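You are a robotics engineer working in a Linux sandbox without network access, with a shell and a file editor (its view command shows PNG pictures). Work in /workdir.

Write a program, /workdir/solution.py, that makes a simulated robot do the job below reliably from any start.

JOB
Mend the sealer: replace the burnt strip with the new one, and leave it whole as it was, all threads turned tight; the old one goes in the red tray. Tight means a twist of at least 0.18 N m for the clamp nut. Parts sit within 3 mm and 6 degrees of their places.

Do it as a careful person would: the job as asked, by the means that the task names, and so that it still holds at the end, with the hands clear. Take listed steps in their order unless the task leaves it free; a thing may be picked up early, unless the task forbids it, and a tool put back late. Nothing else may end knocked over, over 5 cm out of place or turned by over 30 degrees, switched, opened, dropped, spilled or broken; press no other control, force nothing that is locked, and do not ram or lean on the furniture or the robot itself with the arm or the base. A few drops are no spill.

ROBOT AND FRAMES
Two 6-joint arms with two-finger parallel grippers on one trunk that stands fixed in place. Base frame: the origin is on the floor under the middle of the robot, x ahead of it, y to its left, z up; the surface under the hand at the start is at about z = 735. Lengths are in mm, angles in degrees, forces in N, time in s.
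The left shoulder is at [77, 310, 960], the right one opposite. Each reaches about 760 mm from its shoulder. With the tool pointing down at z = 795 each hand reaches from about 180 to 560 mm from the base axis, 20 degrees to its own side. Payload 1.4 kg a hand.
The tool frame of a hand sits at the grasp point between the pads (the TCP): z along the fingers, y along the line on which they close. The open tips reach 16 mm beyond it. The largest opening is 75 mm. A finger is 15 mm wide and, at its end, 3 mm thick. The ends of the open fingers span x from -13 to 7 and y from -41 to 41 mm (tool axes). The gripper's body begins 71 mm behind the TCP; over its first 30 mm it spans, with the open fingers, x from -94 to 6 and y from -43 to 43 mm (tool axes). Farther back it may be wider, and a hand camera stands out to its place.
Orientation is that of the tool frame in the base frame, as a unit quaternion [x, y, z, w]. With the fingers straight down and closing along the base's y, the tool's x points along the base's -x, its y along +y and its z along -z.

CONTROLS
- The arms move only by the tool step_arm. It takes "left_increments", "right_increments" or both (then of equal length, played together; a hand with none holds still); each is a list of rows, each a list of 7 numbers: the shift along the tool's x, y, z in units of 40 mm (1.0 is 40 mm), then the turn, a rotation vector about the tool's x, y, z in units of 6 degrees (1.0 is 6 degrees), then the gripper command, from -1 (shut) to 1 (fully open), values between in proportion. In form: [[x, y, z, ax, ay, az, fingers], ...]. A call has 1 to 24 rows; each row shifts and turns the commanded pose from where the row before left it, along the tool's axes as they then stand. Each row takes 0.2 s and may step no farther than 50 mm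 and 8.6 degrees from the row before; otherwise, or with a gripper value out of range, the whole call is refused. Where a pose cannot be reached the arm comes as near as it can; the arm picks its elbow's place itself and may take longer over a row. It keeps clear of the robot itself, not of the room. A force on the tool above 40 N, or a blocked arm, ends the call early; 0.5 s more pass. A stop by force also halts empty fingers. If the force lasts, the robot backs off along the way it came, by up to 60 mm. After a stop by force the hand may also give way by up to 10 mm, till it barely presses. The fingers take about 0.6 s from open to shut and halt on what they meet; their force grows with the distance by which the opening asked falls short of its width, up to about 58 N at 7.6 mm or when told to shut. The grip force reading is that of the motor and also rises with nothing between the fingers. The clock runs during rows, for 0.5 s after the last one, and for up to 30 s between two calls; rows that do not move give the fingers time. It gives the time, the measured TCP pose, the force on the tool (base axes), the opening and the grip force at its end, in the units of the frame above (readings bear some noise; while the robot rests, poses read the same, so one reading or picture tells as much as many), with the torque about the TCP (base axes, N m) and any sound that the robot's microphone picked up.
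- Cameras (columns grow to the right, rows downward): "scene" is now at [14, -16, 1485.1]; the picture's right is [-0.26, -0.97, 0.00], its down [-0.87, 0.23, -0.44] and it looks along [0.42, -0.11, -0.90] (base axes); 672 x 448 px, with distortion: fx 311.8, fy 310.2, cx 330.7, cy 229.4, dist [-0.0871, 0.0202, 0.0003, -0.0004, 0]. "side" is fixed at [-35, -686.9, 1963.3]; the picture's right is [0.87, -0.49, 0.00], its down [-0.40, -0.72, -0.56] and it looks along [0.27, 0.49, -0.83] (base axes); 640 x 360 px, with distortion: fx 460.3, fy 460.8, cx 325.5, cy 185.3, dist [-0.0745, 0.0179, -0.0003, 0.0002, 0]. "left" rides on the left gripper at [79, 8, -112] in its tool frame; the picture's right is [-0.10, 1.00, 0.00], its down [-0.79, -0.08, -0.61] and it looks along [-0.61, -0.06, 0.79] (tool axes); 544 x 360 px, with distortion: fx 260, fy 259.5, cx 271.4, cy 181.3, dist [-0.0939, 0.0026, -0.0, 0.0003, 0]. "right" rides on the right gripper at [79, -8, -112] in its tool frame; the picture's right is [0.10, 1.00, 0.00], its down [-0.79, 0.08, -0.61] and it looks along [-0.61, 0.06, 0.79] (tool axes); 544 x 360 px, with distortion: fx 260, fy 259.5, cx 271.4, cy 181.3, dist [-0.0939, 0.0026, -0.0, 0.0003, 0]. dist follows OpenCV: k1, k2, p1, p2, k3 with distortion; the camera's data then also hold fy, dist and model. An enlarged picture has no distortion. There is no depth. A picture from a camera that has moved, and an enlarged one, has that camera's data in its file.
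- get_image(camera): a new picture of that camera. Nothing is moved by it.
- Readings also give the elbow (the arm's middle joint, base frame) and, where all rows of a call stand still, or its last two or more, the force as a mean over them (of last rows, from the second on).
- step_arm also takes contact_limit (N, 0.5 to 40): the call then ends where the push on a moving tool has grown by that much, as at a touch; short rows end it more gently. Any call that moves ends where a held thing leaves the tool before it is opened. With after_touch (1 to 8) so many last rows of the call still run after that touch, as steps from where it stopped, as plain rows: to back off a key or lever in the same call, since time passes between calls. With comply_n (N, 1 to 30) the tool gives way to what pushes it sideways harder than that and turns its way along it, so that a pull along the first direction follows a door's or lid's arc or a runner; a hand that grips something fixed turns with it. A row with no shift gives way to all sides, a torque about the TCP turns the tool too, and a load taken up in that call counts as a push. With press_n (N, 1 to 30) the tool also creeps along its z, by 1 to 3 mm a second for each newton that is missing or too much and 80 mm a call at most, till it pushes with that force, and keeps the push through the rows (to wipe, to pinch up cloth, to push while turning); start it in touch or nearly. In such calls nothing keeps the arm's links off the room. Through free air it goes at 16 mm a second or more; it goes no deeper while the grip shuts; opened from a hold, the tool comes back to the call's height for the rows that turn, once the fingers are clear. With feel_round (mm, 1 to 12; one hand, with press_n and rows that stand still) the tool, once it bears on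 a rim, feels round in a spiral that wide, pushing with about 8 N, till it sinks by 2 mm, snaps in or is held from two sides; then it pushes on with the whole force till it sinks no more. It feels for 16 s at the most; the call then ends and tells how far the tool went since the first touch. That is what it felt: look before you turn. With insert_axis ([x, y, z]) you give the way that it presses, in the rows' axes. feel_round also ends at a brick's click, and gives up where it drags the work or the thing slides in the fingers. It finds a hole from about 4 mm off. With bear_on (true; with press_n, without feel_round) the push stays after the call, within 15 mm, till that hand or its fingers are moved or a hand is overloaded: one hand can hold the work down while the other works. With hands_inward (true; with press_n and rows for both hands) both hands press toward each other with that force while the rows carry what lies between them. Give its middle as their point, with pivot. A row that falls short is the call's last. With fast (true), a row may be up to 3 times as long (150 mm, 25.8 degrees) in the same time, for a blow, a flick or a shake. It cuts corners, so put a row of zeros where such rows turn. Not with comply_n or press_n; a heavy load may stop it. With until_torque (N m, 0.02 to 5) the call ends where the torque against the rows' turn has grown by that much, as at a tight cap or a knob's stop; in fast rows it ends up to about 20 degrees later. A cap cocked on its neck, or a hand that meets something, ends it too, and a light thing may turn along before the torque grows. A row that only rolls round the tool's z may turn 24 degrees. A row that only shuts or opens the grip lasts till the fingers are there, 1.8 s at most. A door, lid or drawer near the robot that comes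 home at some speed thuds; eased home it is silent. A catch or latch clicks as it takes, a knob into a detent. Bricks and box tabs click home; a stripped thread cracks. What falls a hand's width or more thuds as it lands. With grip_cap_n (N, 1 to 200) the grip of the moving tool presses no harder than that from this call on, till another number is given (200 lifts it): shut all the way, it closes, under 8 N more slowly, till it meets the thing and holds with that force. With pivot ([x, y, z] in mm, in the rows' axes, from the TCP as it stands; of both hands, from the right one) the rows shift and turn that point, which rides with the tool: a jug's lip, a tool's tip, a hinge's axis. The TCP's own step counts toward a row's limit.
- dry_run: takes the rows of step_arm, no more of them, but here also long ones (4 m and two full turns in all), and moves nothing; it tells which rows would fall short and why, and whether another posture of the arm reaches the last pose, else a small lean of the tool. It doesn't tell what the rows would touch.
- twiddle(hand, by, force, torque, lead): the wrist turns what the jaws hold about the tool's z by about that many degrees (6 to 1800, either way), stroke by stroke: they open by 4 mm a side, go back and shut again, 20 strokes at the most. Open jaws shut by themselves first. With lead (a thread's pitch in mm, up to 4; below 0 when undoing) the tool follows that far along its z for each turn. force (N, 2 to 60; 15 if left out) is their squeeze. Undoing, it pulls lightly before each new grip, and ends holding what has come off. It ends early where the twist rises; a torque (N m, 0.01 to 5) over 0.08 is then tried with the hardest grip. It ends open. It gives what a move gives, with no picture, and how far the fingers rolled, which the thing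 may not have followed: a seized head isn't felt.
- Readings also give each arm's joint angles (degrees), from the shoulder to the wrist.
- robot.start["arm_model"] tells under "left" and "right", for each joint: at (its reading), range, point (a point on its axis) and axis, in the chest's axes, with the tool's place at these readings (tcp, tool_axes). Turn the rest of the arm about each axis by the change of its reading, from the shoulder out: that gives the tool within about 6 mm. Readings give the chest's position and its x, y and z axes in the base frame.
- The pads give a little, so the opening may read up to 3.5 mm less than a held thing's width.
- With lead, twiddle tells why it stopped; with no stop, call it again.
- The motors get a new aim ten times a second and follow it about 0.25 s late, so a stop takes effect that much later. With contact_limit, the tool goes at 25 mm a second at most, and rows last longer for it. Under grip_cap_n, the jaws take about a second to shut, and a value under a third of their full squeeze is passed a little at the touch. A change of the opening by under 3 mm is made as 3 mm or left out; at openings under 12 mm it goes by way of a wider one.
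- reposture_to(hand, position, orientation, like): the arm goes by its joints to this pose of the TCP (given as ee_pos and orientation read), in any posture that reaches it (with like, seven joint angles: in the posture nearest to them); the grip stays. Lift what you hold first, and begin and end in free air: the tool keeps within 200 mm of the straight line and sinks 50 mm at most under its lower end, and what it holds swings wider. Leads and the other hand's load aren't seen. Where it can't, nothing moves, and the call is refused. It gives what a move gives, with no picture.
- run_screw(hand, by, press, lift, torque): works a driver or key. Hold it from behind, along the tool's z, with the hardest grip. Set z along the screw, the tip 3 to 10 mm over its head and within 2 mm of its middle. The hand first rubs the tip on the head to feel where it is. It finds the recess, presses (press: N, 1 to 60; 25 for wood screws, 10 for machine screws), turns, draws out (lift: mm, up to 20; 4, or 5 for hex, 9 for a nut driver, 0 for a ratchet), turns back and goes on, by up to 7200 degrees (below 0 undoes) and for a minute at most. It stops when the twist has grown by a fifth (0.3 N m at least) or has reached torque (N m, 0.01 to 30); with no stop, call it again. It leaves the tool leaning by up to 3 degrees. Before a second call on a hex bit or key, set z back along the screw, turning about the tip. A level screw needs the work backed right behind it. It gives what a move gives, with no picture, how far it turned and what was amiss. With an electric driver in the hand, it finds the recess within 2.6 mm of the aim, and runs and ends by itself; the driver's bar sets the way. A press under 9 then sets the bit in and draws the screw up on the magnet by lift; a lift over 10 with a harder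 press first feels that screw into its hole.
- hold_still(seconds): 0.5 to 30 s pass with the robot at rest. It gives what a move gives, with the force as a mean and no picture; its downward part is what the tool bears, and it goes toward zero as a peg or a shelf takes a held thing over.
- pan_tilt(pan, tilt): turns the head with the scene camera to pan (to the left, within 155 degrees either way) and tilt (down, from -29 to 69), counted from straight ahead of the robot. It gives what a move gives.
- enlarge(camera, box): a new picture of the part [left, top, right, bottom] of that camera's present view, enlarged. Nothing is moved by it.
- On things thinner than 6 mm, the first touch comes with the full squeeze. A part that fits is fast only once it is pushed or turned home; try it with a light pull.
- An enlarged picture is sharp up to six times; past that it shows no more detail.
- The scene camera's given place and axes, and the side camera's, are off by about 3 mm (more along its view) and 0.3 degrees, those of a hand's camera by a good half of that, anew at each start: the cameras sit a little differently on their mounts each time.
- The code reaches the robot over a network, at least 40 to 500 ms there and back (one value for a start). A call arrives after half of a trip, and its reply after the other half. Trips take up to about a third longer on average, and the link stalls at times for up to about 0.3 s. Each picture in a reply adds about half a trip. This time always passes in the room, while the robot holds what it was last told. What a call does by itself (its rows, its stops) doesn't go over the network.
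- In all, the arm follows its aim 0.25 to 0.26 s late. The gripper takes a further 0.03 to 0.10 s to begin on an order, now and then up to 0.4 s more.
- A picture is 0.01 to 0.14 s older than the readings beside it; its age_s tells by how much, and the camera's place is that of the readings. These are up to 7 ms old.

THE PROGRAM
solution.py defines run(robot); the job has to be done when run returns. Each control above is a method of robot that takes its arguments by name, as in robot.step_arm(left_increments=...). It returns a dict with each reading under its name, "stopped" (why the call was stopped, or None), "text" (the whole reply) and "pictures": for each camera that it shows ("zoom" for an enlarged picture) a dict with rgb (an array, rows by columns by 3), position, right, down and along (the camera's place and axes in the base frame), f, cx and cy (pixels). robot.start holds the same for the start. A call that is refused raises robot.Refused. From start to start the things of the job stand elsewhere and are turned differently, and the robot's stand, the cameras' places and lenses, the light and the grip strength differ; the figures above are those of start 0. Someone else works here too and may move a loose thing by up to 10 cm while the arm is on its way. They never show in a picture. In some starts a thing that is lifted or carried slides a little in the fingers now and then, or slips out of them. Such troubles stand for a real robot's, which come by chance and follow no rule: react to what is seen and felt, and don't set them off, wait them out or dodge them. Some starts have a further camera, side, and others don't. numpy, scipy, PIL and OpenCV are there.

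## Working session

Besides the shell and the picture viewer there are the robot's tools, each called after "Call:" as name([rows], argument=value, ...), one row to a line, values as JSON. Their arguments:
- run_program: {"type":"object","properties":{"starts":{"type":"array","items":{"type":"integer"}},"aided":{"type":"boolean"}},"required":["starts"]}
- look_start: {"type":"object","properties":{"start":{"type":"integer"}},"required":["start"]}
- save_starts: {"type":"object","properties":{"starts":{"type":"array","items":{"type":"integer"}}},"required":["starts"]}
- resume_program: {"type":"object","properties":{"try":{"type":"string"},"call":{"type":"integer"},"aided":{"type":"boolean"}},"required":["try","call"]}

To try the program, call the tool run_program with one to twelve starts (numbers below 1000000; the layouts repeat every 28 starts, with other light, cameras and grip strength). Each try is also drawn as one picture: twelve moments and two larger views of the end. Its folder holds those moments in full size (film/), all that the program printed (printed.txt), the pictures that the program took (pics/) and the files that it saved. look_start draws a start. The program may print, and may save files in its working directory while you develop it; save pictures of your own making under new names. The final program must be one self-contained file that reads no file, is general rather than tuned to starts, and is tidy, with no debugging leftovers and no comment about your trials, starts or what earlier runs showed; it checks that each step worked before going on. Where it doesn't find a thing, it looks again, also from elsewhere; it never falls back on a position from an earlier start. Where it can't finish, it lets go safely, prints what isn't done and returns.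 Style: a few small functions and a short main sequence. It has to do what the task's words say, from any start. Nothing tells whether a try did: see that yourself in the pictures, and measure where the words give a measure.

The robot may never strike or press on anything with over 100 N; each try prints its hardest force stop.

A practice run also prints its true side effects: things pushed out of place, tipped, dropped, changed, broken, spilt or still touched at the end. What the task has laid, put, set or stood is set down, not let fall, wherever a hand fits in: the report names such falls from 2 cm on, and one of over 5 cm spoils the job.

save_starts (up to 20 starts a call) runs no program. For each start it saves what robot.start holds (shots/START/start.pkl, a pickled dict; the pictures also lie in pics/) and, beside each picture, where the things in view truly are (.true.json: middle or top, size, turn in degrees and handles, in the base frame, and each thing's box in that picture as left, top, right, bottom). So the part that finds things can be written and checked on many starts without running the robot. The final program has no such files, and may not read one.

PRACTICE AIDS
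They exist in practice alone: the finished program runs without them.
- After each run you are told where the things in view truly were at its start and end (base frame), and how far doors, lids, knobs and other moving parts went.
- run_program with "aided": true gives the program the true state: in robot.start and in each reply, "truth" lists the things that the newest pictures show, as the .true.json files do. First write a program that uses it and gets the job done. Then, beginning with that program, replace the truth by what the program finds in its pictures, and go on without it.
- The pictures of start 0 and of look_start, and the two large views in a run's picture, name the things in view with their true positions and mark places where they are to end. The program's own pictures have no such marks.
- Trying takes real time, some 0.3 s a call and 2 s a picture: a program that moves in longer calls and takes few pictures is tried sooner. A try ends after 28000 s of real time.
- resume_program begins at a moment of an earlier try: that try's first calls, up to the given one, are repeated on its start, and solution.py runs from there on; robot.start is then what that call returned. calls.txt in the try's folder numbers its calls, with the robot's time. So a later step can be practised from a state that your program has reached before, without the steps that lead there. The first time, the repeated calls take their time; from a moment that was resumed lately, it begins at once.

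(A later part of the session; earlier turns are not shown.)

```bash
cd /workdir && grep -v settle runs/018_start0/log.txt | cut -c1-200 | head -150
```

```text
[322 511] MOVE burnt strip tray left [  0.   0. -90.] [-33.19 329.88   0.  ] True
[324 516]    look [-1.22  4.49  4.5  -0.63 -2.19 -0.01] tip [-42.83 103.9  125.56] sd [0.66 0.48 0.45]
[326 518]    look [-0.14  2.19 -5.08  0.43  0.02  0.45] tip [-1.54 56.16 45.85] sd [0.18 0.43 0.23]
[328 520]    look [ 0.28  1.23  0.02  0.3  -0.05  0.15] tip [-0.4  30.48 20.27] sd [0.15 0.27 0.16]
[330 523]    squeeze 13.2
[332 526]    hold [ 1.27 -0.09 -1.08 -0.41  0.44  0.11] ERR [ 0.11 -1.76 -1.57] yaw -0.0 TRUE [-1.  1. 38.] yaw -90.0 tilt 0
[332 526] CHECKPOINT picked call 332
[334 530]    look [-1.67 -0.16  2.52 -0.44  0.4   0.01] tip [-128.61  327.13   11.06] sd [0.95 0.46 0.7 ]
[335 530]    found tray [-30.98 330.89 -55.47  -0.42   0.03   0.13] False ERR [0.22 1.1  2.53] yaw -89.9 TRUE [-30. 330. -58.] yaw -90.0 tilt 0
[337 532]    look [ 0.13 -0.79  0.83 -0.11  0.26  0.14] tip [-63.97 328.35  -1.66] sd [0.76 0.37 0.44]
[338 532]    hold [ 0.81 -0.07 -0.75 -0.48  0.76  0.07] ERR [-0.84  0.75 -0.54] yaw 0.2 TRUE [-31. 328.  -7.] yaw 0.0 tilt 0
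[340 535]    down [-0.31 -1.17 -2.65 -0.3   0.13  0.13] [-0.5 -0.5  4.1]
[345 540]    look [-0.56 -0.31  0.19 -0.02  0.26  0.03] tip [-71.39 329.41  -3.03] sd [0.94 0.41 0.48]
[346 540]    found burnt strip [-30.59 329.27 -53.39  -0.36  -0.22   0.37] False ERR [-0.42  0.41  0.61] yaw 0.4 TRUE [-29. 329. -54.] yaw 0.0 tilt 0
[346 540] CHECKPOINT moved burnt strip call 346
[346 540] MOVE new strip seat right [-131.01 -274.48   90.  ] [ 0.  0. 90.] True
[349 547]    FIT sealer_shape BAD 80 221 0.1
[349 547]    FIT sealer_shape BAD 105 212 0.18
[349 547] MISHAP the right hand did not see the sealer
[349 547] MOVE new strip seat right [-131.01 -274.48   90.  ] [ 0.  0. 90.] True
[351 548]    FIT sealer_shape good 171 208 0.17
[351 548]    look [-0.83 13.    8.    1.   -2.86  0.6 ] tip [-41.2  -86.73 130.46] sd [0.95 0.87 0.66]
[353 551]    look [-3.22 -4.52  1.26  0.47 -1.53 -0.32] tip [-133.23 -333.14    1.7 ] sd [1.06 1.49 1.06]
[354 551]    found new strip [-133.77 -272.02  -48.3     0.41    0.02   90.17] False ERR [ 0.27 -1.55  1.7 ] yaw 0.2 TRUE [-135. -270.  -50.] yaw -90.0 tilt 0
[357 554]    look [-2.19 -0.52 -0.03  0.21 -0.19 -0.06] tip [-134.09 -302.71  -27.69] sd [0.85 1.13 0.95]
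[358 554]    found new strip [-134.16 -272.06  -48.99    0.61   -0.43   90.14] False ERR [-0.13 -1.63  1.01] yaw 0.1 TRUE [-135. -270.  -50.] yaw -90.0 tilt 0
[361 558]    squeeze 13.2
[363 561]    hold [ 0.16 -0.8  -0.14 -0.08 -0.81  0.1 ] ERR [-0.71 -1.51  1.31] yaw -0.1 TRUE [-133. -270.   -6.] yaw -90.0 tilt 0
[363 561] CHECKPOINT picked call 363
[365 565]    look [ 2.67 -1.62  0.78 -0.52 -0.26 -0.35] tip [  1.83 -32.24  50.23] sd [0.17 0.33 0.25]
[366 565]    hold [ 0.34 -0.83 -0.27 -0.15 -0.86  0.1 ] ERR [-0.39  0.19  1.05] yaw -0.1 TRUE [ 3. -2. 44.] yaw -90.0 tilt 2
[371 569]    look [ 0.18 -0.12  0.1  -0.22 -0.09 -0.05] tip [ -1.9  -31.01  23.35] sd [0.13 0.22 0.14]
[372 569]    hold [ 0.3  -0.85 -0.24 -0.15 -0.83  0.06] ERR [-0.15  0.34  1.47] yaw -0.0 TRUE [-1. -1. 17.] yaw -90.0 tilt 1
[377 573]    look [ 0.18 -0.25  0.17 -0.09 -0.01 -0.01] tip [ -0.25 -30.23  16.47] sd [0.12 0.21 0.12]
[378 573]    hold [ 0.33 -0.83 -0.31 -0.07 -0.84  0.04] ERR [0.49 0.14 0.7 ] yaw -0.0 TRUE [ 0.  0. 11.] yaw -90.0 tilt 1
[378 573] ALIGNED new strip 2 [ 0.48  0.15 11.7   0.11  0.07 -0.01]
[378 573] CHECKPOINT aligned call 378
[380 575]    hold [ 0.37 -0.81 -0.43 -0.05 -0.78  0.06] ERR [-0.52  0.01  0.55] yaw -0.1 TRUE [1. 0. 3.] yaw -90.0 tilt 1
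[380 575]    holes [ 0.   -0.31  3.59  0.   -0.62  3.51] [ 0.9 -0.1  1.4]
[382 577]    hold [ 0.45 -0.8  -0.66 -0.06 -1.02  0.06] ERR [-0.38 -0.14  0.36] yaw -0.0 TRUE [1. 1. 0.] yaw -90.0 tilt 0
[382 577]    holes [ 0.9  -0.6  -0.31  0.89 -0.64  1.04] [ 1.  -0.7  4.3]
[382 577] INSERTED new strip 0
[387 581]    look [-0.87 -0.03 -0.58 -0.02  0.13 -0.07] tip [ -1.68 -45.31  46.21] sd [0.16 0.32 0.22]
[388 581]    found new strip [ 0.42  0.58  1.07  0.29 -0.44 89.98] True ERR [-0.58 -0.46  1.07] yaw -0.0 TRUE [1. 1. 0.] yaw -90.0 tilt 0
[388 581] CHECKPOINT moved new strip call 388
[388 581] MOVE cover seat right [-111.    -0.4   90. ] [ 0.  0. 90.] True
[391 584]    look [ 1.22  0.34  0.48  0.07 -0.11  0.11] tip [-110.44  -94.98   -7.21] sd [0.24 0.33 0.19]
[392 584]    found cover [-110.87    0.52  -58.66    0.01   -0.34   90.15] False ERR [ 0.11  0.9  -0.66] yaw 0.1 TRUE [-111.    0.  -58.] yaw -90.0 tilt 0
[395 587]    look [ 0.33 -0.02  0.03  0.03 -0.07  0.06] tip [-109.15  -67.89  -39.39] sd [0.18 0.95 0.14]
[396 587]    found cover [-110.84    0.7   -58.43    0.06   -0.25   90.26] False ERR [ 0.15  1.08 -0.43] yaw 0.3 TRUE [-111.    0.  -58.] yaw -90.0 tilt 0
[398 590]    squeeze 24.6
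[400 593]    hold [-0.67 -0.77  0.23  0.03  0.3  -0.34] ERR [1.06 0.51 0.47] yaw 0.1 TRUE [-115.   -2.  -16.] yaw -90.0 tilt 1
[400 593] CHECKPOINT picked call 400
[402 596]    look [-0.48  0.51  0.21  0.19  0.02 -0.2 ] tip [ -4.11 -72.83  48.86] sd [0.25 0.52 0.31]
[403 596]    hold [-0.87 -0.73  0.52  0.05  0.3  -0.21] ERR [-0.21  0.25 -0.62] yaw -0.3 TRUE [-3. -4. 44.] yaw -90.0 tilt 1
[408 600]    look [-0.32  0.33 -0.21  0.11  0.03  0.03] tip [ -0.8  -68.55  43.74] sd [0.2  0.46 0.26]
[409 600]    FIT cover_shape BAD 154 269 0.29
[409 600]    FIT cover_shape BAD 154 270 0.27
[409 600] MISHAP the cover does not sit well in the fingers
[416 610] MOVE cover seat right [-100.     -0.36   90.  ] [ 0.  0. 90.] True
[418 611]    look [ 0.3  -1.24 -0.18 -0.16  0.12  0.02] tip [-99.17 -95.36  -8.2 ] sd [0.27 0.36 0.19]
[419 611]    found cover [-99.51   1.14 -58.55   0.22  -0.32  89.9 ] False ERR [-0.51  1.46 -0.56] yaw -0.1 TRUE [-99.   0. -58.] yaw -90.0 tilt 0
[423 615]    look [ 0.64 -0.12  0.14 -0.06 -0.02  0.13] tip [-98.11 -68.24 -38.49] sd [0.2  1.11 0.14]
[424 615]    found cover [-99.21   0.9  -58.44   0.24  -0.26  89.9 ] False ERR [-0.21  1.22 -0.44] yaw -0.1 TRUE [-99.   0. -58.] yaw -90.0 tilt 0
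[429 621]    squeeze 24.6
[431 624]    hold [-0.59 -0.77  0.03  0.13  0.23 -0.05] ERR [ 0.1   0.67 -0.31] yaw 0.1 TRUE [-103.   -3.  -18.] yaw -90.0 tilt 1
[431 624] CHECKPOINT picked call 431
[433 626]    look [-0.5   0.7   0.15  0.22 -0.08 -0.2 ] tip [ -4.5  -71.94  45.83] sd [0.25 0.52 0.31]
[434 626]    hold [-0.86 -0.76  0.47  0.03  0.23  0.1 ] ERR [-0.84  0.18 -0.11] yaw -0.1 TRUE [-3. -3. 40.] yaw -90.0 tilt 1
[439 630]    look [-0.42  0.45 -0.27  0.08  0.03  0.08] tip [ -1.75 -69.08  43.55] sd [0.21 0.46 0.26]
[440 630]    hold [-0.77 -0.87 -0.44 -0.18  1.02  0.04] ERR [-0.08  0.04 -1.97] yaw -0.1 TRUE [-1.  0. 39.] yaw -90.0 tilt 0
[445 634]    look [ 0.18  0.13  0.14  0.01  0.02 -0.12] tip [ -0.18 -68.55  36.64] sd [0.17 0.46 0.21]
[446 634]    hold [-0.77 -0.83 -0.26 -0.08  0.89  0.04] ERR [-0.69  0.59 -1.23] yaw 0.1 TRUE [ 1.  0. 33.] yaw -90.0 tilt 1
[451 638]    look [-0.06  0.05 -0.31 -0.   -0.   -0.05] tip [ -1.18 -69.72  35.67] sd [0.18 0.45 0.2 ]
[452 638]    hold [-0.59 -0.84 -0.36 -0.13  0.69  0.02] ERR [-0.5   0.66 -1.38] yaw -0.1 TRUE [ 0. -1. 32.] yaw -90.0 tilt 1
[457 641]    look [0.12 0.16 0.19 0.   0.01 0.01] tip [ -0.27 -70.61  36.57] sd [0.15 0.44 0.19]
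[458 641]    hold [-0.4  -0.88 -0.48 -0.21  0.52  0.05] ERR [ 0.24  0.91 -1.99] yaw 0.1 TRUE [ 0. -2. 33.] yaw -90.0 tilt 0
[459 643] ALIGNED cover 4 [-0.18 -0.28 31.11 -0.03 -0.11  0.06]
[459 643] CHECKPOINT aligned call 459
[461 644]    hold [-0.49 -0.84 -0.26 -0.07  0.52  0.01] ERR [ 0.02 -0.03 -1.75] yaw -0.2 TRUE [ 1.  0. 24.] yaw -90.0 tilt 0
[461 644]    holes [-0.02 -0.65 22.13 -0.02 -1.43 22.36] [0.  0.1 1.6]
[463 647]    hold [-0.51 -0.76 -0.16 -0.17  0.87 -0.02] ERR [-0.19  0.45 -1.53] yaw -0.1 TRUE [1. 0. 0.] yaw -90.0 tilt 0
[463 647]    holes [ 0.43 -0.64 -1.2   0.43 -1.03 -1.85] [1.  0.4 3.6]
[463 647] INSERTED cover 0
[468 652]    look [-0.12  0.17 -0.28 -0.05  0.14  0.1 ] tip [  3.95 -82.74  49.83] sd [0.16 0.5  0.24]
[469 652]    found cover [ 0.94  0.76 -0.92  0.06 -0.29 89.83] True ERR [-0.08  0.73 -0.92] yaw -0.2 TRUE [1. 0. 0.] yaw -90.0 tilt 0
[469 652] CHECKPOINT moved cover call 469
[469 652] MOVE right collar seat right [ -28.17 -229.1    -0.21] [   0.43 -120.     89.79] True
[473 658]    look [-2.65  3.56  1.24  0.21  0.17  0.2 ] tip [ -31.29 -224.9    -7.29] sd [0.41 0.5  0.32]
[474 658]    found right collar [ -27.93 -230.68  -57.81   -0.04   -0.81   -0.21] False ERR [ 0.16 -1.57  0.69] yaw 0.0 TRUE [ -29.  -229.   -58.5] yaw -89.0 tilt 0
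[476 660]    look [-0.44  1.1   1.36 -0.19  0.07 -0.11] tip [ -29.98 -229.23  -36.34] sd [0.41 0.33 0.27]
[477 660]    found right collar [ -28.51 -229.11  -57.32    0.06   -0.64   -0.21] False ERR [-0.4  -0.01  1.18] yaw 0.0 TRUE [ -29.  -229.   -58.5] yaw -89.0 tilt 0
[479 663]    squeeze 24.8
[481 666]    hold [-0.08 -0.82  0.42 -0.05  0.53 -0.  ] ERR [ 0.08 -0.52  1.25] yaw 0.0 TRUE [ -29.  -230.   -14.5] yaw -89.0 tilt 0
[481 666] CHECKPOINT picked call 481
[483 670]    look [ 0.84 -2.78 -0.81 -0.05 -0.06 -0.12] tip [   0.42 -124.06   53.06] sd [0.2  0.27 0.28]
[484 670]    hold [-0.03 -0.8   0.33  0.19  0.58 -0.  ] ERR [-0.2   0.06  0.44] yaw 0.0 TRUE [   1.  -124.    48.5] yaw 1.0 tilt 0
[489 674]    look [-0.2  -0.05 -0.18  0.13 -0.03 -0.02] tip [  -0.83 -120.64   42.89] sd [0.18 0.24 0.25]
[490 674]    hold [-0.03 -0.79  0.33  0.21  0.49 -0.  ] ERR [-0.45 -0.62  0.27] yaw 0.0 TRUE [   0.  -120.    38.5] yaw 1.0 tilt 0
[495 678]    look [-0.32 -0.05 -0.13  0.06 -0.03 -0.04] tip [  -2.35 -120.86   34.  ] sd [0.17 0.23 0.24]
[496 678]    hold [-0.03 -0.76  0.35  0.27  0.53 -0.  ] ERR [0.01 0.15 0.37] yaw 0.0 TRUE [  -2.  -121.    29.5] yaw 1.0 tilt 0
[501 682]    look [ 0.3  -0.05 -0.18  0.06 -0.03 -0.04] tip [   0.2  -120.     35.52] sd [0.16 0.22 0.23]
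[502 682]    hold [ 0.09 -0.79  0.25  0.25  0.51 -0.  ] ERR [-0.45  0.1  -0.18] yaw 0.0 TRUE [   1.  -120.    31.5] yaw 1.0 tilt 0
[502 682] ALIGNED right collar 3 [ 0.55  0.11 27.32  0.13 -0.05 -0.09]
[502 682] CHECKPOINT aligned call 502
[504 684]    hold [ 0.23 -0.78  0.17  0.29  0.39  0.  ] ERR [-1.06 -0.24  0.07] yaw 0.0 TRUE [   1.  -120.    20.5] yaw 1.0 tilt 1
[504 684]    holes [-0.23  0.05 16.57 -0.23  0.05 16.57] [0.2 0.  1.2]
[506 686]    hold [ 0.65 -0.81 -0.02  0.27  0.26  0.  ] ERR [-0.23  0.12 -1.2 ] yaw 0.0 TRUE [   0.  -120.     4.5] yaw 1.0 tilt 0
[506 686]    holes [ 0.15  0.21 -0.7   0.15  0.21 -0.7 ] [ 2.4 -0.2  4.1]
[506 686] INSERTED right collar 0
[511 691]    look [-0.04 -0.15 -0.19 -0.01  0.22 -0.14] tip [  -2.55 -121.24   51.36] sd [0.18 0.27 0.27]
[512 691]    found right collar [   0.34 -120.8     4.69    0.61   -0.91   89.79] True ERR [-0.12 -0.89  1.19] yaw 0.0 TRUE [   0.  -120.     3.5] yaw 1.0 tilt 0
[512 691] CHECKPOINT moved right collar call 512
[512 691] MOVE left collar seat left [-51.72 197.81  -0.21] [ -0.43 120.   -90.21] True
[515 699]    FIT sealer_shape good 138 164 0.19
[515 699]    look [ 0.4   0.36 -0.29  0.3  -0.04 -0.02] tip [-52.93 198.13  -7.33] sd [0.52 0.58 0.48]
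[516 699]    found left collar [-52.61 197.77 -57.15  -0.02  -0.26  -0.21] False ERR [-0.92 -0.04  1.35] yaw 0.0 TRUE [-51.  198.  -58.5] yaw -4.0 tilt 0
[518 701]    FIT sealer_shape good 98 132 0.13
[518 701]    look [-0.52  0.17  0.19 -0.1   0.08 -0.08] tip [-52.24 197.96 -37.08] sd [0.7  1.12 0.6 ]
[519 701]    found left collar [-52.36 197.98 -56.93  -0.17  -0.33  -0.21] False ERR [-0.67  0.19  1.57] yaw 0.0 TRUE [-51.  198.  -58.5] yaw -4.0 tilt 0
[521 704]    squeeze 24.8
[523 706]    hold [ 0.03  0.18 -0.6  -0.13  0.78  0.  ] ERR [-0.65 -0.25  1.67] yaw 0.0 TRUE [-50.  198.  -14.5] yaw -4.0 tilt 0
[523 706] CHECKPOINT picked call 523
[525 710]    look [ 0.02  0.95 -0.52  0.   -0.08  0.15] tip [  0.59 121.19  54.93] sd [0.2  0.28 0.29]
[526 710]    hold [ 0.16  0.15 -0.73 -0.2   0.57  0.  ] ERR [ 0.2  -0.04  0.24] yaw 0.0 TRUE [  1.  121.   49.5] yaw -93.0 tilt 1
[531 714]    look [-0.46 -0.39 -0.49 -0.04  0.06 -0.  ] tip [ -0.88 120.3   42.89] sd [0.18 0.24 0.24]
[532 714]    hold [-0.04  0.18 -0.61 -0.25  0.58  0.  ] ERR [-0.27 -0.61  0.39] yaw 0.0 TRUE [  0.  121.   37.5] yaw -94.0 tilt 0
[535 717]    look [ 0.31  0.22  0.33  0.01 -0.04 -0.  ] tip [ -0.56 120.03  36.34] sd [0.16 0.22 0.22]
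[536 717]    FIT collar_shape BAD 77 106 0.27
[536 717]    FIT collar_shape BAD 41 103 0.16
[536 717] MISHAP the left collar does not sit well in the fingers
[543 729] MOVE left collar seat left [ -0.72 200.    -0.21] [ -0.43 120.   -90.21] True
[547 732]    look [ 0.53 -1.56  1.04  0.05  0.13 -0.08] tip [ -1.03 198.08  -8.13] sd [0.36 0.26 0.31]
[548 732]    found left collar [ -1.18 195.04 -57.41  -0.09  -0.42  -0.21] False ERR [0.48 0.05 1.09] yaw 0.0 TRUE [ -1.  195.  -58.5] yaw -4.0 tilt 0
[550 734]    FIT sealer_shape good 75 104 0.14
[550 734]    look [ 0.08 -0.01  0.34 -0.12  0.06 -0.02] tip [ -0.27 196.59 -36.71] sd [0.48 0.32 0.45]
[551 734]    found left collar [ -1.37 194.99 -57.22  -0.12  -0.31  -0.21] False ERR [0.31 0.   1.28] yaw 0.0 TRUE [ -1.  195.  -58.5] yaw -4.0 tilt 0
[554 738]    squeeze 24.8
[556 740]    hold [-1.42  0.19 -0.01  0.03  0.78 -0.  ] ERR [ 0.42 -1.06  1.93] yaw 0.0 TRUE [ -2.  197.  -16.5] yaw -5.0 tilt 0
[556 740] CHECKPOINT picked call 556
[558 745]    look [-0.12  1.64 -1.2   0.13 -0.03  0.09] tip [ -0.22 121.29  51.41] sd [0.2  0.27 0.29]
[559 745]    hold [-1.47  0.19 -0.07 -0.19  0.59 -0.  ] ERR [ 0.39 -0.29 -0.59] yaw 0.0 TRUE [  0.  123.   47.5] yaw -95.0 tilt 1
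[563 748]    look [-0.2   0.25 -0.45 -0.03 -0.01  0.02] tip [ -0.92 118.94  42.2 ] sd [0.17 0.24 0.24]
[564 748]    hold [-1.56  0.19  0.02 -0.29  0.76 -0.  ] ERR [ 0.71 -0.52  0.28] yaw 0.0 TRUE [ -1.  121.   37.5] yaw -95.0 tilt 0
[569 752]    look [-0.02 -0.02  0.16 -0.02  0.01  0.07] tip [ -0.38 118.46  36.07] sd [0.17 0.23 0.23]
[570 752]    hold [-1.47  0.17 -0.03 -0.35  0.76  0.  ] ERR [ 0.24 -0.07 -0.  ] yaw 0.0 TRUE [  0.  120.   31.5] yaw -95.0 tilt 0
[570 752] ALIGNED left collar 2 [ 0.24 -0.08 27.5  -0.13 -0.02 -0.15]
[570 752] CHECKPOINT aligned call 570
[572 754]    hold [-1.21  0.16 -0.25 -0.3   0.3   0.  ] ERR [ 0.25 -0.76 -0.38] yaw 0.0 TRUE [  1.  120.   25.5] yaw -95.0 tilt 1
[572 754]    holes [ 0.83  1.32 21.13  0.83  1.32 21.13] [-0.3  1.1  1.6]
```

```bash
cd /workdir && grep -v settle runs/018_start0/log.txt | sed -n '151,$p' | cut -c1-260 | head -200
```

```text
[572 754]    wiggle 2
[575 764]    hold [-1.37  0.15 -0.13 -0.31  0.53  0.  ] ERR [ 0.06  1.05 -0.31] yaw 0.0 TRUE [  1.  119.   23.5] yaw -95.0 tilt 0
[575 764]    holes [-0.04  1.07 19.19 -0.04  1.07 19.19] [ 4.9 -2.2 -1.1]
[577 767]    FIT collar_shape BAD 62 106 0.27
[577 767]    FIT collar_shape BAD 34 104 0.06
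[577 767] MISHAP the left collar does not sit well in the fingers
[584 780] MOVE left collar seat left [ -0.72 200.    -0.21] [ -0.43 120.   -90.21] True
[586 781]    look [ 0.2  -1.97  0.61  0.05  0.08 -0.18] tip [ -0.39 196.11  -7.47] sd [0.38 0.26 0.32]
[587 781]    found left collar [ -2.26 194.73 -57.39  -0.15  -0.49  -0.21] False ERR [ 0.4  -0.25  1.11] yaw 0.0 TRUE [ -2.  195.  -58.5] yaw -6.0 tilt 0
[590 784]    FIT sealer_shape good 78 107 0.13
[590 784]    look [ 0.12  0.34  0.14 -0.08  0.06 -0.01] tip [ -1.81 196.15 -37.03] sd [0.51 0.32 0.47]
[591 784]    found left collar [ -2.3  194.48 -57.45  -0.13  -0.4   -0.21] False ERR [ 0.36 -0.5   1.05] yaw 0.0 TRUE [ -2.  195.  -58.5] yaw -6.0 tilt 0
[593 787]    squeeze 24.8
[595 789]    hold [-0.76  0.17  0.7   0.1   0.69 -0.  ] ERR [-0.12 -0.31  1.33] yaw 0.0 TRUE [ -2.  196.  -16.5] yaw -6.0 tilt 0
[595 789] CHECKPOINT picked call 595
[597 794]    look [-0.17  1.3  -0.49 -0.1  -0.12  0.15] tip [  0.38 121.24  52.1 ] sd [0.19 0.27 0.29]
[598 794]    hold [-0.74  0.17  0.64 -0.1   0.56 -0.  ] ERR [ 0.03 -1.15 -0.21] yaw 0.0 TRUE [  1.  123.   48.5] yaw -96.0 tilt 0
[603 798]    look [-0.21  0.42 -0.5   0.03  0.1   0.04] tip [ -0.44 119.47  44.25] sd [0.18 0.25 0.25]
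[604 798]    hold [-0.95  0.18  0.76 -0.01  0.46 -0.  ] ERR [ 0.15 -0.57  0.07] yaw 0.0 TRUE [  0.  121.   40.5] yaw -97.0 tilt 0
[609 802]    look [ 0.34 -0.02  0.16 -0.04 -0.01  0.  ] tip [ -3.44 120.68  31.16] sd [0.18 0.23 0.25]
[610 802]    hold [-0.96  0.16  0.81 -0.16  0.83  0.  ] ERR [ 0.17 -0.37 -0.04] yaw 0.0 TRUE [ -3.  122.   27.5] yaw -97.0 tilt 1
[615 805]    look [-0.2   0.18 -0.27 -0.   -0.01  0.03] tip [ -1.3  118.9   33.69] sd [0.16 0.21 0.21]
[616 805]    hold [-0.87  0.14  0.73 -0.17  0.57  0.  ] ERR [ 0.3  -0.24 -0.54] yaw 0.0 TRUE [ -1.  120.   30.5] yaw -97.0 tilt 0
[618 807]    look [ 0.22 -0.15  0.22 -0.02 -0.06  0.05] tip [ -0.46 118.45  34.75] sd [0.14 0.19 0.19]
[619 807]    hold [-0.75  0.14  0.63 -0.11  0.41  0.  ] ERR [ 0.07 -0.75 -0.72] yaw 0.0 TRUE [  0.  120.   31.5] yaw -97.0 tilt 0
[619 807] ALIGNED left collar 4 [ 0.08 -0.78 26.78 -0.28  0.   -0.06]
[619 807] CHECKPOINT aligned call 619
[621 809]    hold [-0.68  0.13  0.54 -0.05  0.06  0.  ] ERR [-0.11 -0.41 -0.94] yaw 0.0 TRUE [  0.  120.   22.5] yaw -97.0 tilt 0
[621 809]    holes [ 0.47 -0.08 17.56  0.47 -0.08 17.56] [ 2.8 -0.6  0.2]
[623 811]    FIT collar_shape BAD 66 106 0.25
[623 811]    FIT collar_shape BAD 33 101 0.19
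[623 811] MISHAP the left collar does not sit well in the fingers
[630 824] MOVE left collar seat left [ -0.72 200.    -0.21] [ -0.43 120.   -90.21] True
[634 827]    look [ 0.29 -1.6   1.27  0.01  0.12 -0.19] tip [  0.11 197.63  -4.67] sd [0.37 0.26 0.31]
[635 827]    found left collar [ -2.52 194.75 -57.29  -0.11  -0.41  -0.21] False ERR [ 0.15 -0.23  1.21] yaw 0.0 TRUE [ -2.  195.  -58.5] yaw -7.0 tilt 0
[637 829]    FIT sealer_shape good 78 108 0.14
[637 829]    look [-0.19 -0.25 -0.3   0.02  0.07  0.03] tip [ -3.61 195.83 -36.91] sd [0.49 0.31 0.46]
[638 829]    found left collar [ -2.37 194.71 -57.32  -0.26  -0.38  -0.21] False ERR [ 0.3  -0.26  1.18] yaw 0.0 TRUE [ -2.  195.  -58.5] yaw -7.0 tilt 0
[643 834]    squeeze 24.6
[645 837]    hold [ 0.55  0.17  0.77 -0.15  0.59  0.  ] ERR [0.68 0.08 1.51] yaw 0.0 TRUE [ -3.  196.  -16.5] yaw -8.0 tilt 1
[645 837] CHECKPOINT picked call 645
[647 841]    look [-0.22  1.43 -0.77 -0.07 -0.04  0.12] tip [  0.53 123.27  50.97] sd [0.2  0.27 0.29]
[648 841]    hold [ 0.69  0.16  0.6  -0.28  0.66  0.  ] ERR [ 0.18 -0.53 -0.35] yaw 0.0 TRUE [  1.  123.   47.5] yaw -97.0 tilt 0
[652 844]    look [-0.45 -0.05 -0.47 -0.03 -0.02  0.01] tip [ -1.07 121.04  42.08] sd [0.18 0.24 0.24]
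[653 844]    hold [ 0.61  0.16  0.66 -0.24  0.66  0.  ] ERR [ 0.54 -0.56 -0.18] yaw 0.0 TRUE [ -1.  121.   38.5] yaw -98.0 tilt 0
[658 848]    look [ 0.12 -0.21 -0.03 -0.05  0.05 -0.1 ] tip [ -1.67 121.02  32.71] sd [0.17 0.23 0.23]
[659 848]    hold [ 0.8   0.14  0.5  -0.27  0.38  0.  ] ERR [-0.13 -0.75 -0.74] yaw 0.0 TRUE [ -1.  121.   29.5] yaw -98.0 tilt 0
[664 852]    look [ 0.22  0.48  0.21 -0.07  0.05  0.  ] tip [  0.61 120.48  36.4 ] sd [0.16 0.22 0.22]
[665 852]    hold [ 0.8   0.14  0.51 -0.18  0.35  0.  ] ERR [ 0.16 -0.42 -0.12] yaw 0.0 TRUE [  1.  120.   32.5] yaw -98.0 tilt 0
[667 853]    look [ 0.21  0.3  -0.08  0.02 -0.01  0.06] tip [ -0.52 121.18  34.  ] sd [0.15 0.2  0.2 ]
[668 853]    hold [ 0.82  0.14  0.49 -0.29  0.37  0.  ] ERR [ 0.02 -0.7  -0.49] yaw 0.0 TRUE [  0.  121.   30.5] yaw -98.0 tilt 0
[668 853] ALIGNED left collar 4 [ 0.02  0.29 26.01 -0.08 -0.01 -0.1 ]
[668 853] CHECKPOINT aligned call 668
[670 856]    FIT collar_shape BAD 80 106 0.28
[670 856]    FIT collar_shape BAD 80 106 0.25
[670 856] MISHAP the left collar does not sit well in the fingers
[677 869] MOVE left collar seat left [ -0.72 200.    -0.21] [ -0.43 120.   -90.21] True
[679 870]    look [ 0.32 -1.73  1.01  0.1   0.01 -0.14] tip [ -0.62 197.51  -7.87] sd [0.36 0.25 0.31]
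[680 870]    found left collar [  0.26 196.1  -57.26  -0.08  -0.3   -0.21] False ERR [-0.06  0.1   1.24] yaw 0.0 TRUE [  1.  196.  -58.5] yaw -8.0 tilt 0
[682 872]    FIT sealer_shape good 76 105 0.14
[682 872]    look [-0.13 -0.14  0.2  -0.08  0.05 -0.02] tip [ -0.11 197.12 -36.77] sd [0.48 0.33 0.44]
[683 872]    found left collar [  0.25 196.01 -57.29  -0.21  -0.29  -0.21] False ERR [-0.07  0.03  1.21] yaw 0.0 TRUE [  1.  196.  -58.5] yaw -8.0 tilt 0
[686 875]    squeeze 24.6
[688 878]    hold [-0.16  0.18  0.26 -0.13  0.53  0.  ] ERR [ 0.14 -1.34  1.04] yaw 0.0 TRUE [  0.  198.  -16.5] yaw -10.0 tilt 0
[688 878] CHECKPOINT picked call 688
[690 882]    look [-0.26  1.51 -0.77  0.01 -0.13  0.14] tip [  0.58 121.93  52.28] sd [0.2  0.27 0.29]
[691 882]    hold [-0.1   0.14  0.16 -0.27  0.41  0.  ] ERR [ 0.2  -1.08 -0.51] yaw 0.0 TRUE [  1.  123.   48.5] yaw -99.0 tilt 0
[695 885]    look [ 0.21  0.55  0.11 -0.03 -0.03  0.08] tip [  0.05 120.48  43.45] sd [0.17 0.24 0.24]
[696 885]    hold [-0.21  0.14  0.23 -0.19  0.26  0.  ] ERR [ 0.64 -0.39 -0.35] yaw 0.0 TRUE [  0.  121.   39.5] yaw -100.0 tilt 0
[701 889]    look [-0.24  0.18 -0.05 -0.09  0.06  0.02] tip [ -0.86 118.75  36.36] sd [0.17 0.23 0.23]
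[702 889]    hold [-0.28  0.17  0.28 -0.18  0.51  0.  ] ERR [-0.25 -0.   -0.32] yaw 0.0 TRUE [  0.  119.   32.5] yaw -100.0 tilt 0
[706 892]    look [-0.1  -0.52 -0.09 -0.07  0.01 -0.01] tip [ -0.45 118.73  34.85] sd [0.16 0.21 0.22]
[707 892]    hold [-0.18  0.13  0.19 -0.05  0.31  0.  ] ERR [0.1  0.01 0.1 ] yaw 0.0 TRUE [  0.  119.   30.5] yaw -100.0 tilt 0
[710 894]    look [ 0.04 -0.32  0.1  -0.06 -0.01 -0.02] tip [ -0.58 119.25  34.39] sd [0.15 0.2  0.2 ]
[711 894]    hold [-0.13  0.15  0.16 -0.22  0.37  0.  ] ERR [-0.   -0.54 -0.47] yaw 0.0 TRUE [  0.  120.   30.5] yaw -100.0 tilt 0
[711 894] ALIGNED left collar 4 [-0.03 -0.52 26.03  0.22  0.36  0.03]
[711 894] CHECKPOINT aligned call 711
[713 896]    hold [-0.12  0.14  0.12 -0.03  0.05  0.  ] ERR [ 0.28 -0.47  0.32] yaw 0.0 TRUE [ -1.  120.   23.5] yaw -100.0 tilt 0
[713 896]    holes [ 0.5  -0.72 19.82  0.5  -0.72 19.82] [ 1.4 -0.9  2.2]
[715 899]    hold [ 0.23  0.08 -0.09  0.07 -0.79  0.  ] ERR [ 0.15 -0.75 -0.07] yaw 0.0 TRUE [ -1.  120.    3.5] yaw -100.0 tilt 0
[715 899]    holes [ 0.86 -0.84 -0.57  0.86 -0.84 -0.57] [-2.3  0.7  2.7]
[715 899] INSERTED left collar 0
[720 903]    look [ 0.03  0.37 -0.81  0.06  0.03  0.12] tip [ -1.09 119.19  50.49] sd [0.17 0.25 0.28]
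[721 903]    found left collar [ -0.78 119.35   3.95  -0.59  -0.57 -90.21] True ERR [-0.35 -0.57  0.45] yaw 0.0 TRUE [  0.  120.    3.5] yaw -100.0 tilt 0
[721 903] CHECKPOINT moved left collar call 721
[721 903] MOVE left nut seat left [-114.72  199.59   -0.21] [ -0.43 120.    -0.21] True
[723 908]    look [-1.08 -0.23 -0.2   0.05  0.04 -0.21] tip [-117.34  199.1    -6.51] sd [0.57 0.87 0.49]
[724 908]    found left nut [-118.28  200.12  -54.6     0.02   -0.12   -0.21] False ERR [-3.57  0.55  3.9 ] yaw 0.0 TRUE [-114.   200.   -58.5] yaw -109.0 tilt 0
[726 910]    FIT sealer_shape BAD 82 116 0.09
[726 910]    FIT sealer_shape BAD 83 118 0.05
[727 910]    found left nut [-118.75  199.22  -53.72   -0.06    0.14   -0.21] False ERR [-4.01 -0.35  4.78] yaw 0.0 TRUE [-114.   200.   -58.5] yaw -109.0 tilt 0
[730 914]    squeeze 25.4
[732 916]    hold [-1.16  0.31 -1.76 -0.11 -0.13 -0.  ] ERR [-3.16  0.03  2.76] yaw 0.0 TRUE [-114.   199.   -12.5] yaw -108.0 tilt 0
[732 916] CHECKPOINT picked call 732
[734 919]    look [ 0.43 -1.45  1.71 -0.07 -0.2  -0.12] tip [  0.59 119.89  70.44] sd [0.42 0.26 0.27]
[735 919]    hold [-0.69  0.31 -2.11 -0.14  0.02 -0.  ] ERR [-0.56  0.26  1.74] yaw 0.0 TRUE [  1.  120.   60.5] yaw -109.0 tilt 0
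[738 921]    look [ 0.46  0.33 -0.12 -0.03 -0.15  0.03] tip [  1.14 120.28  46.13] sd [0.34 0.24 0.3 ]
[739 921]    hold [-0.9   0.35 -1.98  0.03  0.26 -0.  ] ERR [-1.29  0.57  1.76] yaw 0.0 TRUE [  2.  120.   36.5] yaw -108.0 tilt 0
[744 925]    look [-0.76 -0.11 -0.45  0.04  0.   -0.15] tip [  0.4  119.7   39.01] sd [0.31 0.23 0.3 ]
[745 925]    hold [-1.07  0.36 -1.86  0.11  0.3  -0.  ] ERR [-1.22  0.05  1.68] yaw 0.0 TRUE [  1.  120.   29.5] yaw -108.0 tilt 0
[745 925] ALIGNED left nut 2 [-0.2   0.06 16.18  0.12 -0.11  0.08]
[745 925] CHECKPOINT aligned call 745
[747 927]    hold [-0.91  0.35 -1.98 -0.02  0.37 -0.  ] ERR [-1.78  0.47  1.04] yaw 0.0 TRUE [  3.  119.   26.5] yaw -108.0 tilt 1
[747 927]    holes [ 1.27 -0.54 12.54  1.27 -0.54 12.54] [ 1.2 -1.1  4. ]
[747 927]    wiggle 2
[750 938]    hold [-0.94  0.35 -1.96 -0.11  0.21 -0.  ] ERR [-1.22  0.83  1.14] yaw 0.0 TRUE [  4.  118.   26.5] yaw -108.0 tilt 1
[750 938]    holes [ 2.92 -1.21 12.64  2.92 -1.21 12.64] [-0.5  0.8  1.9]
[750 938]    wiggle 3.5
[753 948]    hold [-0.94  0.35 -1.95 -0.04  0.56 -0.01] ERR [-1.86  0.35  0.97] yaw 0.0 TRUE [  6.  118.   26.5] yaw -108.0 tilt 1
[753 948]    holes [ 4.27 -1.66 12.47  4.27 -1.66 12.47] [-4.6  4.7  0.4]
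[755 950]    look [ 0.06  0.38 -0.26  0.06 -0.03 -0.02] tip [  0.95 120.21  46.13] sd [0.33 0.23 0.3 ]
[756 950]    hold [-1.    0.36 -1.91  0.17  0.48 -0.01] ERR [-1.6   0.52  1.74] yaw 0.0 TRUE [  2.  120.   36.5] yaw -108.0 tilt 1
[758 951]    look [-0.24  0.03  0.31 -0.04 -0.01 -0.04] tip [  0.65 119.56  46.24] sd [0.28 0.21 0.26]
[759 951]    hold [-0.95  0.37 -1.95  0.15  0.42 -0.01] ERR [-1.75 -0.08  1.68] yaw 0.0 TRUE [  2.  120.   36.5] yaw -108.0 tilt 0
[762 953]    look [ 0.3  -0.16 -0.11 -0.02 -0.06  0.04] tip [  0.46 119.05  38.92] sd [0.27 0.21 0.27]
[763 953]    hold [-1.09  0.35 -1.85  0.14  0.63 -0.01] ERR [-1.19  0.42  1.64] yaw 0.0 TRUE [  1.  119.   29.5] yaw -108.0 tilt 0
[763 953] ALIGNED left nut 2 [-0.21 -0.57 16.14  0.03  0.16 -0.01]
[763 953] CHECKPOINT aligned call 763
[765 955]    hold [-1.12  0.37 -1.79  0.21  0.62 -0.01] ERR [-1.68  0.18  0.96] yaw 0.0 TRUE [  2.  119.   26.5] yaw -108.0 tilt 0
[765 955]    holes [ 0.33 -0.82 12.46  0.33 -0.82 12.46] [ 0.4 -1.   4.2]
[765 955]    wiggle 2
[768 966]    hold [-1.24  0.37 -1.73 -0.    0.8  -0.  ] ERR [-1.25  0.76  1.36] yaw 0.0 TRUE [  4.  117.   26.5] yaw -108.0 tilt 1
[768 966]    holes [ 2.85 -2.32 12.86  2.85 -2.32 12.86] [-0.5  1.5  1.9]
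[768 966]    wiggle 3.5
[771 976]    hold [-1.15  0.36 -1.78  0.09  0.79 -0.  ] ERR [-1.37  0.11  1.24] yaw 0.0 TRUE [  5.  117.   26.5] yaw -108.0 tilt 1
[771 976]    holes [ 3.75 -2.97 12.74  3.75 -2.97 12.74] [-3.7  2.   1.3]
[773 978]    look [-0.5  -0.11 -0.07 -0.03  0.   -0.05] tip [  0.57 118.84  45.84] sd [0.31 0.23 0.3 ]
[774 978]    hold [-1.16  0.36 -1.77  0.07  0.6  -0.  ] ERR [-2.11  0.2   1.56] yaw 0.0 TRUE [  2.  119.   36.5] yaw -108.0 tilt 0
[779 982]    look [ 0.31 -0.    0.1  -0.05 -0.05  0.04] tip [  0.57 118.94  47.3 ] sd [0.28 0.2  0.26]
[780 982]    hold [-1.12  0.36 -1.8   0.09  0.62 -0.  ] ERR [-2.14  0.3   2.02] yaw 0.0 TRUE [  2.  119.   37.5] yaw -108.0 tilt 0
[784 985]    look [-0.17  0.05 -0.03 -0.03 -0.01  0.01] tip [  0.31 119.47  38.96] sd [0.27 0.21 0.27]
[785 985]    hold [-1.11  0.35 -1.82  0.03  0.65 -0.  ] ERR [-1.31  0.81  1.66] yaw 0.0 TRUE [  1.  119.   29.5] yaw -108.0 tilt 0
[785 985] ALIGNED left nut 2 [-0.32 -0.19 16.16 -0.01  0.06 -0.09]
[785 985] CHECKPOINT aligned call 785
[787 987]    hold [-1.24  0.37 -1.71  0.14  0.82 -0.01] ERR [-2.49  0.36  2.2 ] yaw 0.0 TRUE [  2.  119.   25.5] yaw -108.0 tilt 0
[787 987]    holes [-0.5  -0.66 12.7  -0.5  -0.66 12.7 ] [ 0.4 -0.3  6.7]
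[787 987]    wiggle 2
[790 997]    hold [-1.25  0.37 -1.72  0.12  0.68 -0.  ] ERR [-1.83  0.49  1.21] yaw 0.0 TRUE [  4.  117.   26.5] yaw -108.0 tilt 1
[790 997]    holes [ 2.27 -2.57 12.71  2.27 -2.57 12.71] [-1.5  1.8  3.4]
[790 997]    wiggle 3.5
[793 1008]    hold [-1.1   0.36 -1.81  0.11  0.72 -0.01] ERR [-2.11 -0.19  1.18] yaw 0.0 TRUE [  5.  117.   26.5] yaw -108.0 tilt 1
[793 1008]    holes [ 3.02 -3.28 12.68  3.02 -3.28 12.68] [-1.3  2.4  2.5]
[795 1009]    look [-0.21  0.7  -0.46  0.12  0.09  0.  ] tip [  0.48 120.05  43.29] sd [0.31 0.23 0.3 ]
[796 1009]    hold [-1.06  0.35 -1.84  0.06  0.64 -0.  ] ERR [-2.17  0.35  1.93] yaw 0.0 TRUE [  2.  120.   33.5] yaw -108.0 tilt 0
[800 1012]    look [ 0.43 -0.11  0.05 -0.05 -0.02 -0.  ] tip [  1.12 119.66  46.74] sd [0.28 0.21 0.26]
[801 1012]    hold [-1.14  0.34 -1.8  -0.08  0.83 -0.  ] ERR [-1.64  1.    1.47] yaw 0.0 TRUE [  2.  119.   37.5] yaw -108.0 tilt 0
[806 1016]    look [-0.01 -0.68  0.43 -0.1  -0.04 -0.01] tip [  0.71 119.64  39.59] sd [0.28 0.22 0.28]
[807 1016]    hold [-1.24  0.37 -1.72 -0.    0.81 -0.  ] ERR [-2.03  1.1   2.32] yaw 0.0 TRUE [  2.  119.   29.5] yaw -108.0 tilt 0
[807 1016] ALIGNED left nut 2 [-0.01  0.12 16.82  0.17 -0.1  -0.05]
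[807 1016] CHECKPOINT aligned call 807
[809 1018]    hold [-1.18  0.37 -1.76  0.07  0.96 -0.01] ERR [-1.83  0.25  2.05] yaw 0.0 TRUE [  2.  120.   25.5] yaw -108.0 tilt 0
[809 1018]    holes [ 0.18  0.28 12.55  0.18  0.28 12.55] [ 2.1 -1.   6.3]
[809 1018]    wiggle 2
[812 1029]    hold [-1.18  0.35 -1.76 -0.01  0.96 -0.  ] ERR [-1.73 -0.14  1.09] yaw 0.0 TRUE [  5.  118.   26.5] yaw -108.0 tilt 1
[812 1029]    holes [ 3.4  -2.18 12.59  3.4  -2.18 12.59] [0.3 1.3 3.3]
[812 1029]    wiggle 3.5
[815 1039]    hold [-1.15  0.35 -1.78  0.03  0.98 -0.  ] ERR [-2.3   0.76  1.12] yaw 0.0 TRUE [  6.  117.   26.5] yaw -108.0 tilt 1
[815 1039]    holes [ 3.81 -2.26 12.62  3.81 -2.26 12.62] [-2.3  1.6  3.1]
[817 1041]    look [-0.02  0.41 -0.57  0.18  0.03 -0.  ] tip [ -0.04 120.06  42.33] sd [0.31 0.22 0.3 ]
[818 1041]    hold [-1.07  0.35 -1.84  0.08  1.08 -0.01] ERR [-1.66  0.4   1.97] yaw 0.0 TRUE [  1.  120.   32.5] yaw -108.0 tilt 1
[823 1044]    look [-0.11  0.02  0.21 -0.08 -0.    0.02] tip [ -0.3  119.79  45.15] sd [0.28 0.21 0.27]
[824 1044]    hold [-1.13  0.35 -1.79 -0.    1.07 -0.  ] ERR [-1.9   0.13  1.82] yaw 0.0 TRUE [  1.  120.   35.5] yaw -108.0 tilt 0
[829 1048]    look [ 0.17 -0.06  0.56 -0.08 -0.06  0.05] tip [  0.64 119.03  39.59] sd [0.28 0.21 0.28]
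[830 1048]    hold [-1.17  0.36 -1.78  0.02  1.11 -0.  ] ERR [-1.99  0.4   2.24] yaw 0.0 TRUE [  2.  119.   29.5] yaw -108.0 tilt 0
[830 1048] ALIGNED left nut 2 [ 0.01 -0.61 16.74 -0.13  0.04 -0.12]
[830 1048] CHECKPOINT aligned call 830
[832 1051]    hold [-1.15  0.35 -1.79  0.18  1.14 -0.01] ERR [-2.09  1.    1.06] yaw 0.0 TRUE [  3.  118.   26.5] yaw -108.0 tilt 1
[832 1051]    holes [ 0.96 -1.03 12.56  0.96 -1.03 12.56] [ 0.2 -0.2  5.2]
[832 1051]    wiggle 2
[835 1061]    hold [-1.23  0.36 -1.74  0.11  1.11 -0.01] ERR [-1.92  0.06  1.36] yaw 0.0 TRUE [  4.  118.   26.5] yaw -108.0 tilt 1
[835 1061]    holes [ 2.19 -2.01 12.86  2.19 -2.01 12.86] [-0.7  1.8  2. ]
[835 1061]    wiggle 3.5
[838 1072]    hold [-1.09  0.34 -1.83  0.09  0.88 -0.01] ERR [-1.47  0.2   1.21] yaw 0.0 TRUE [  6.  116.   26.5] yaw -108.0 tilt 1
[838 1072]    holes [ 4.72 -3.9  12.71  4.72 -3.9  12.71] [-4.6  3.2  1. ]
[839 1073] MISHAP the left nut does not go on
[846 1084] MOVE left nut seat left [ -0.72 200.    -0.21] [ -0.43 120.    -0.21] True
[848 1085]    look [ 0.52 -0.61 -0.24  0.14  0.21  0.03] tip [ -1.14 198.04  -7.06] sd [0.37 0.26 0.3 ]
[849 1085]    found left nut [  3.43 196.01 -54.35   0.08  -0.01  -0.21] False ERR [-2.86 -0.01  4.15] yaw 0.0 TRUE [  7.  196.  -58.5] yaw -108.0 tilt 0
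[851 1087]    FIT sealer_shape good 91 111 0.19
[851 1087]    look [ 0.01  0.05  0.49 -0.17  0.21  0.03] tip [  4.33 195.57 -31.05] sd [0.44 0.29 0.42]
[852 1087]    found left nut [  3.31 195.79 -54.85   0.02   0.17  -0.21] False ERR [-2.95 -0.22  3.65] yaw 0.0 TRUE [  7.  196.  -58.5] yaw -108.0 tilt 0
[855 1091]    squeeze 25.6
[857 1094]    hold [-0.32  0.34 -0.71 -0.05 -0.71 -0.  ] ERR [-2.23 -1.22  2.9 ] yaw 0.0 TRUE [  6.  197.  -14.5] yaw -107.0 tilt 0
[857 1094] CHECKPOINT picked call 857
[859 1096]    look [-1.01  0.25  0.44  0.06 -0.14 -0.07] tip [ -0.03 119.97  68.6 ] sd [0.38 0.25 0.26]
[860 1096]    hold [-0.21  0.37 -0.81  0.26 -0.14 -0.  ] ERR [-0.61  0.35  2.26] yaw 0.0 TRUE [  1.  120.   59.5] yaw -107.0 tilt 1
[865 1101]    look [ 0.03  0.   -0.65 -0.01 -0.15 -0.04] tip [  1.01 119.91  45.09] sd [0.35 0.24 0.31]
[866 1101]    hold [-0.31  0.38 -0.76  0.4   0.15 -0.  ] ERR [-1.83  0.23  1.98] yaw 0.0 TRUE [  3.  120.   36.5] yaw -107.0 tilt 0
[871 1104]    look [ 0.07  0.12 -0.11 -0.09 -0.08  0.05] tip [ -0.4  119.61  37.63] sd [0.31 0.22 0.31]
[872 1104]    hold [-0.43  0.38 -0.68  0.42  0.15 -0.  ] ERR [-1.37 -0.05  2.54] yaw 0.0 TRUE [  1.  120.   28.5] yaw -107.0 tilt 0
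[872 1104] ALIGNED left nut 2 [-0.37 -0.06 16.04 -0.04  0.06 -0.01]
[872 1104] CHECKPOINT aligned call 872
[874 1107]    hold [-0.46  0.4  -0.65  0.41  0.18 -0.  ] ERR [-1.64  0.85  1.8 ] yaw 0.0 TRUE [  1.  120.   25.5] yaw -107.0 tilt 0
[874 1107]    holes [-0.66  0.87 12.3  -0.66  0.87 12.3 ] [-1.4  0.1  3.6]
[874 1107]    wiggle 2
[877 1117]    hold [-0.55  0.35 -0.68  0.37  0.28 -0.  ] ERR [-1.49  0.35  2.53] yaw 0.0 TRUE [  0.  120.   20.5] yaw -107.0 tilt 0
[877 1117]    holes [-1.5   0.36  8.03 -1.5   0.36  8.03] [-1.2  2.2  1.4]
[877 1117] INSERTED left nut 0
[877 1117]    strokes left -105 65
[878 1121]    stroke 0 104 5.7 False [0.04 0.1  0.  ] [0.06 0.14 0.02] [-0.4  0.9  1.3] 25.4
```

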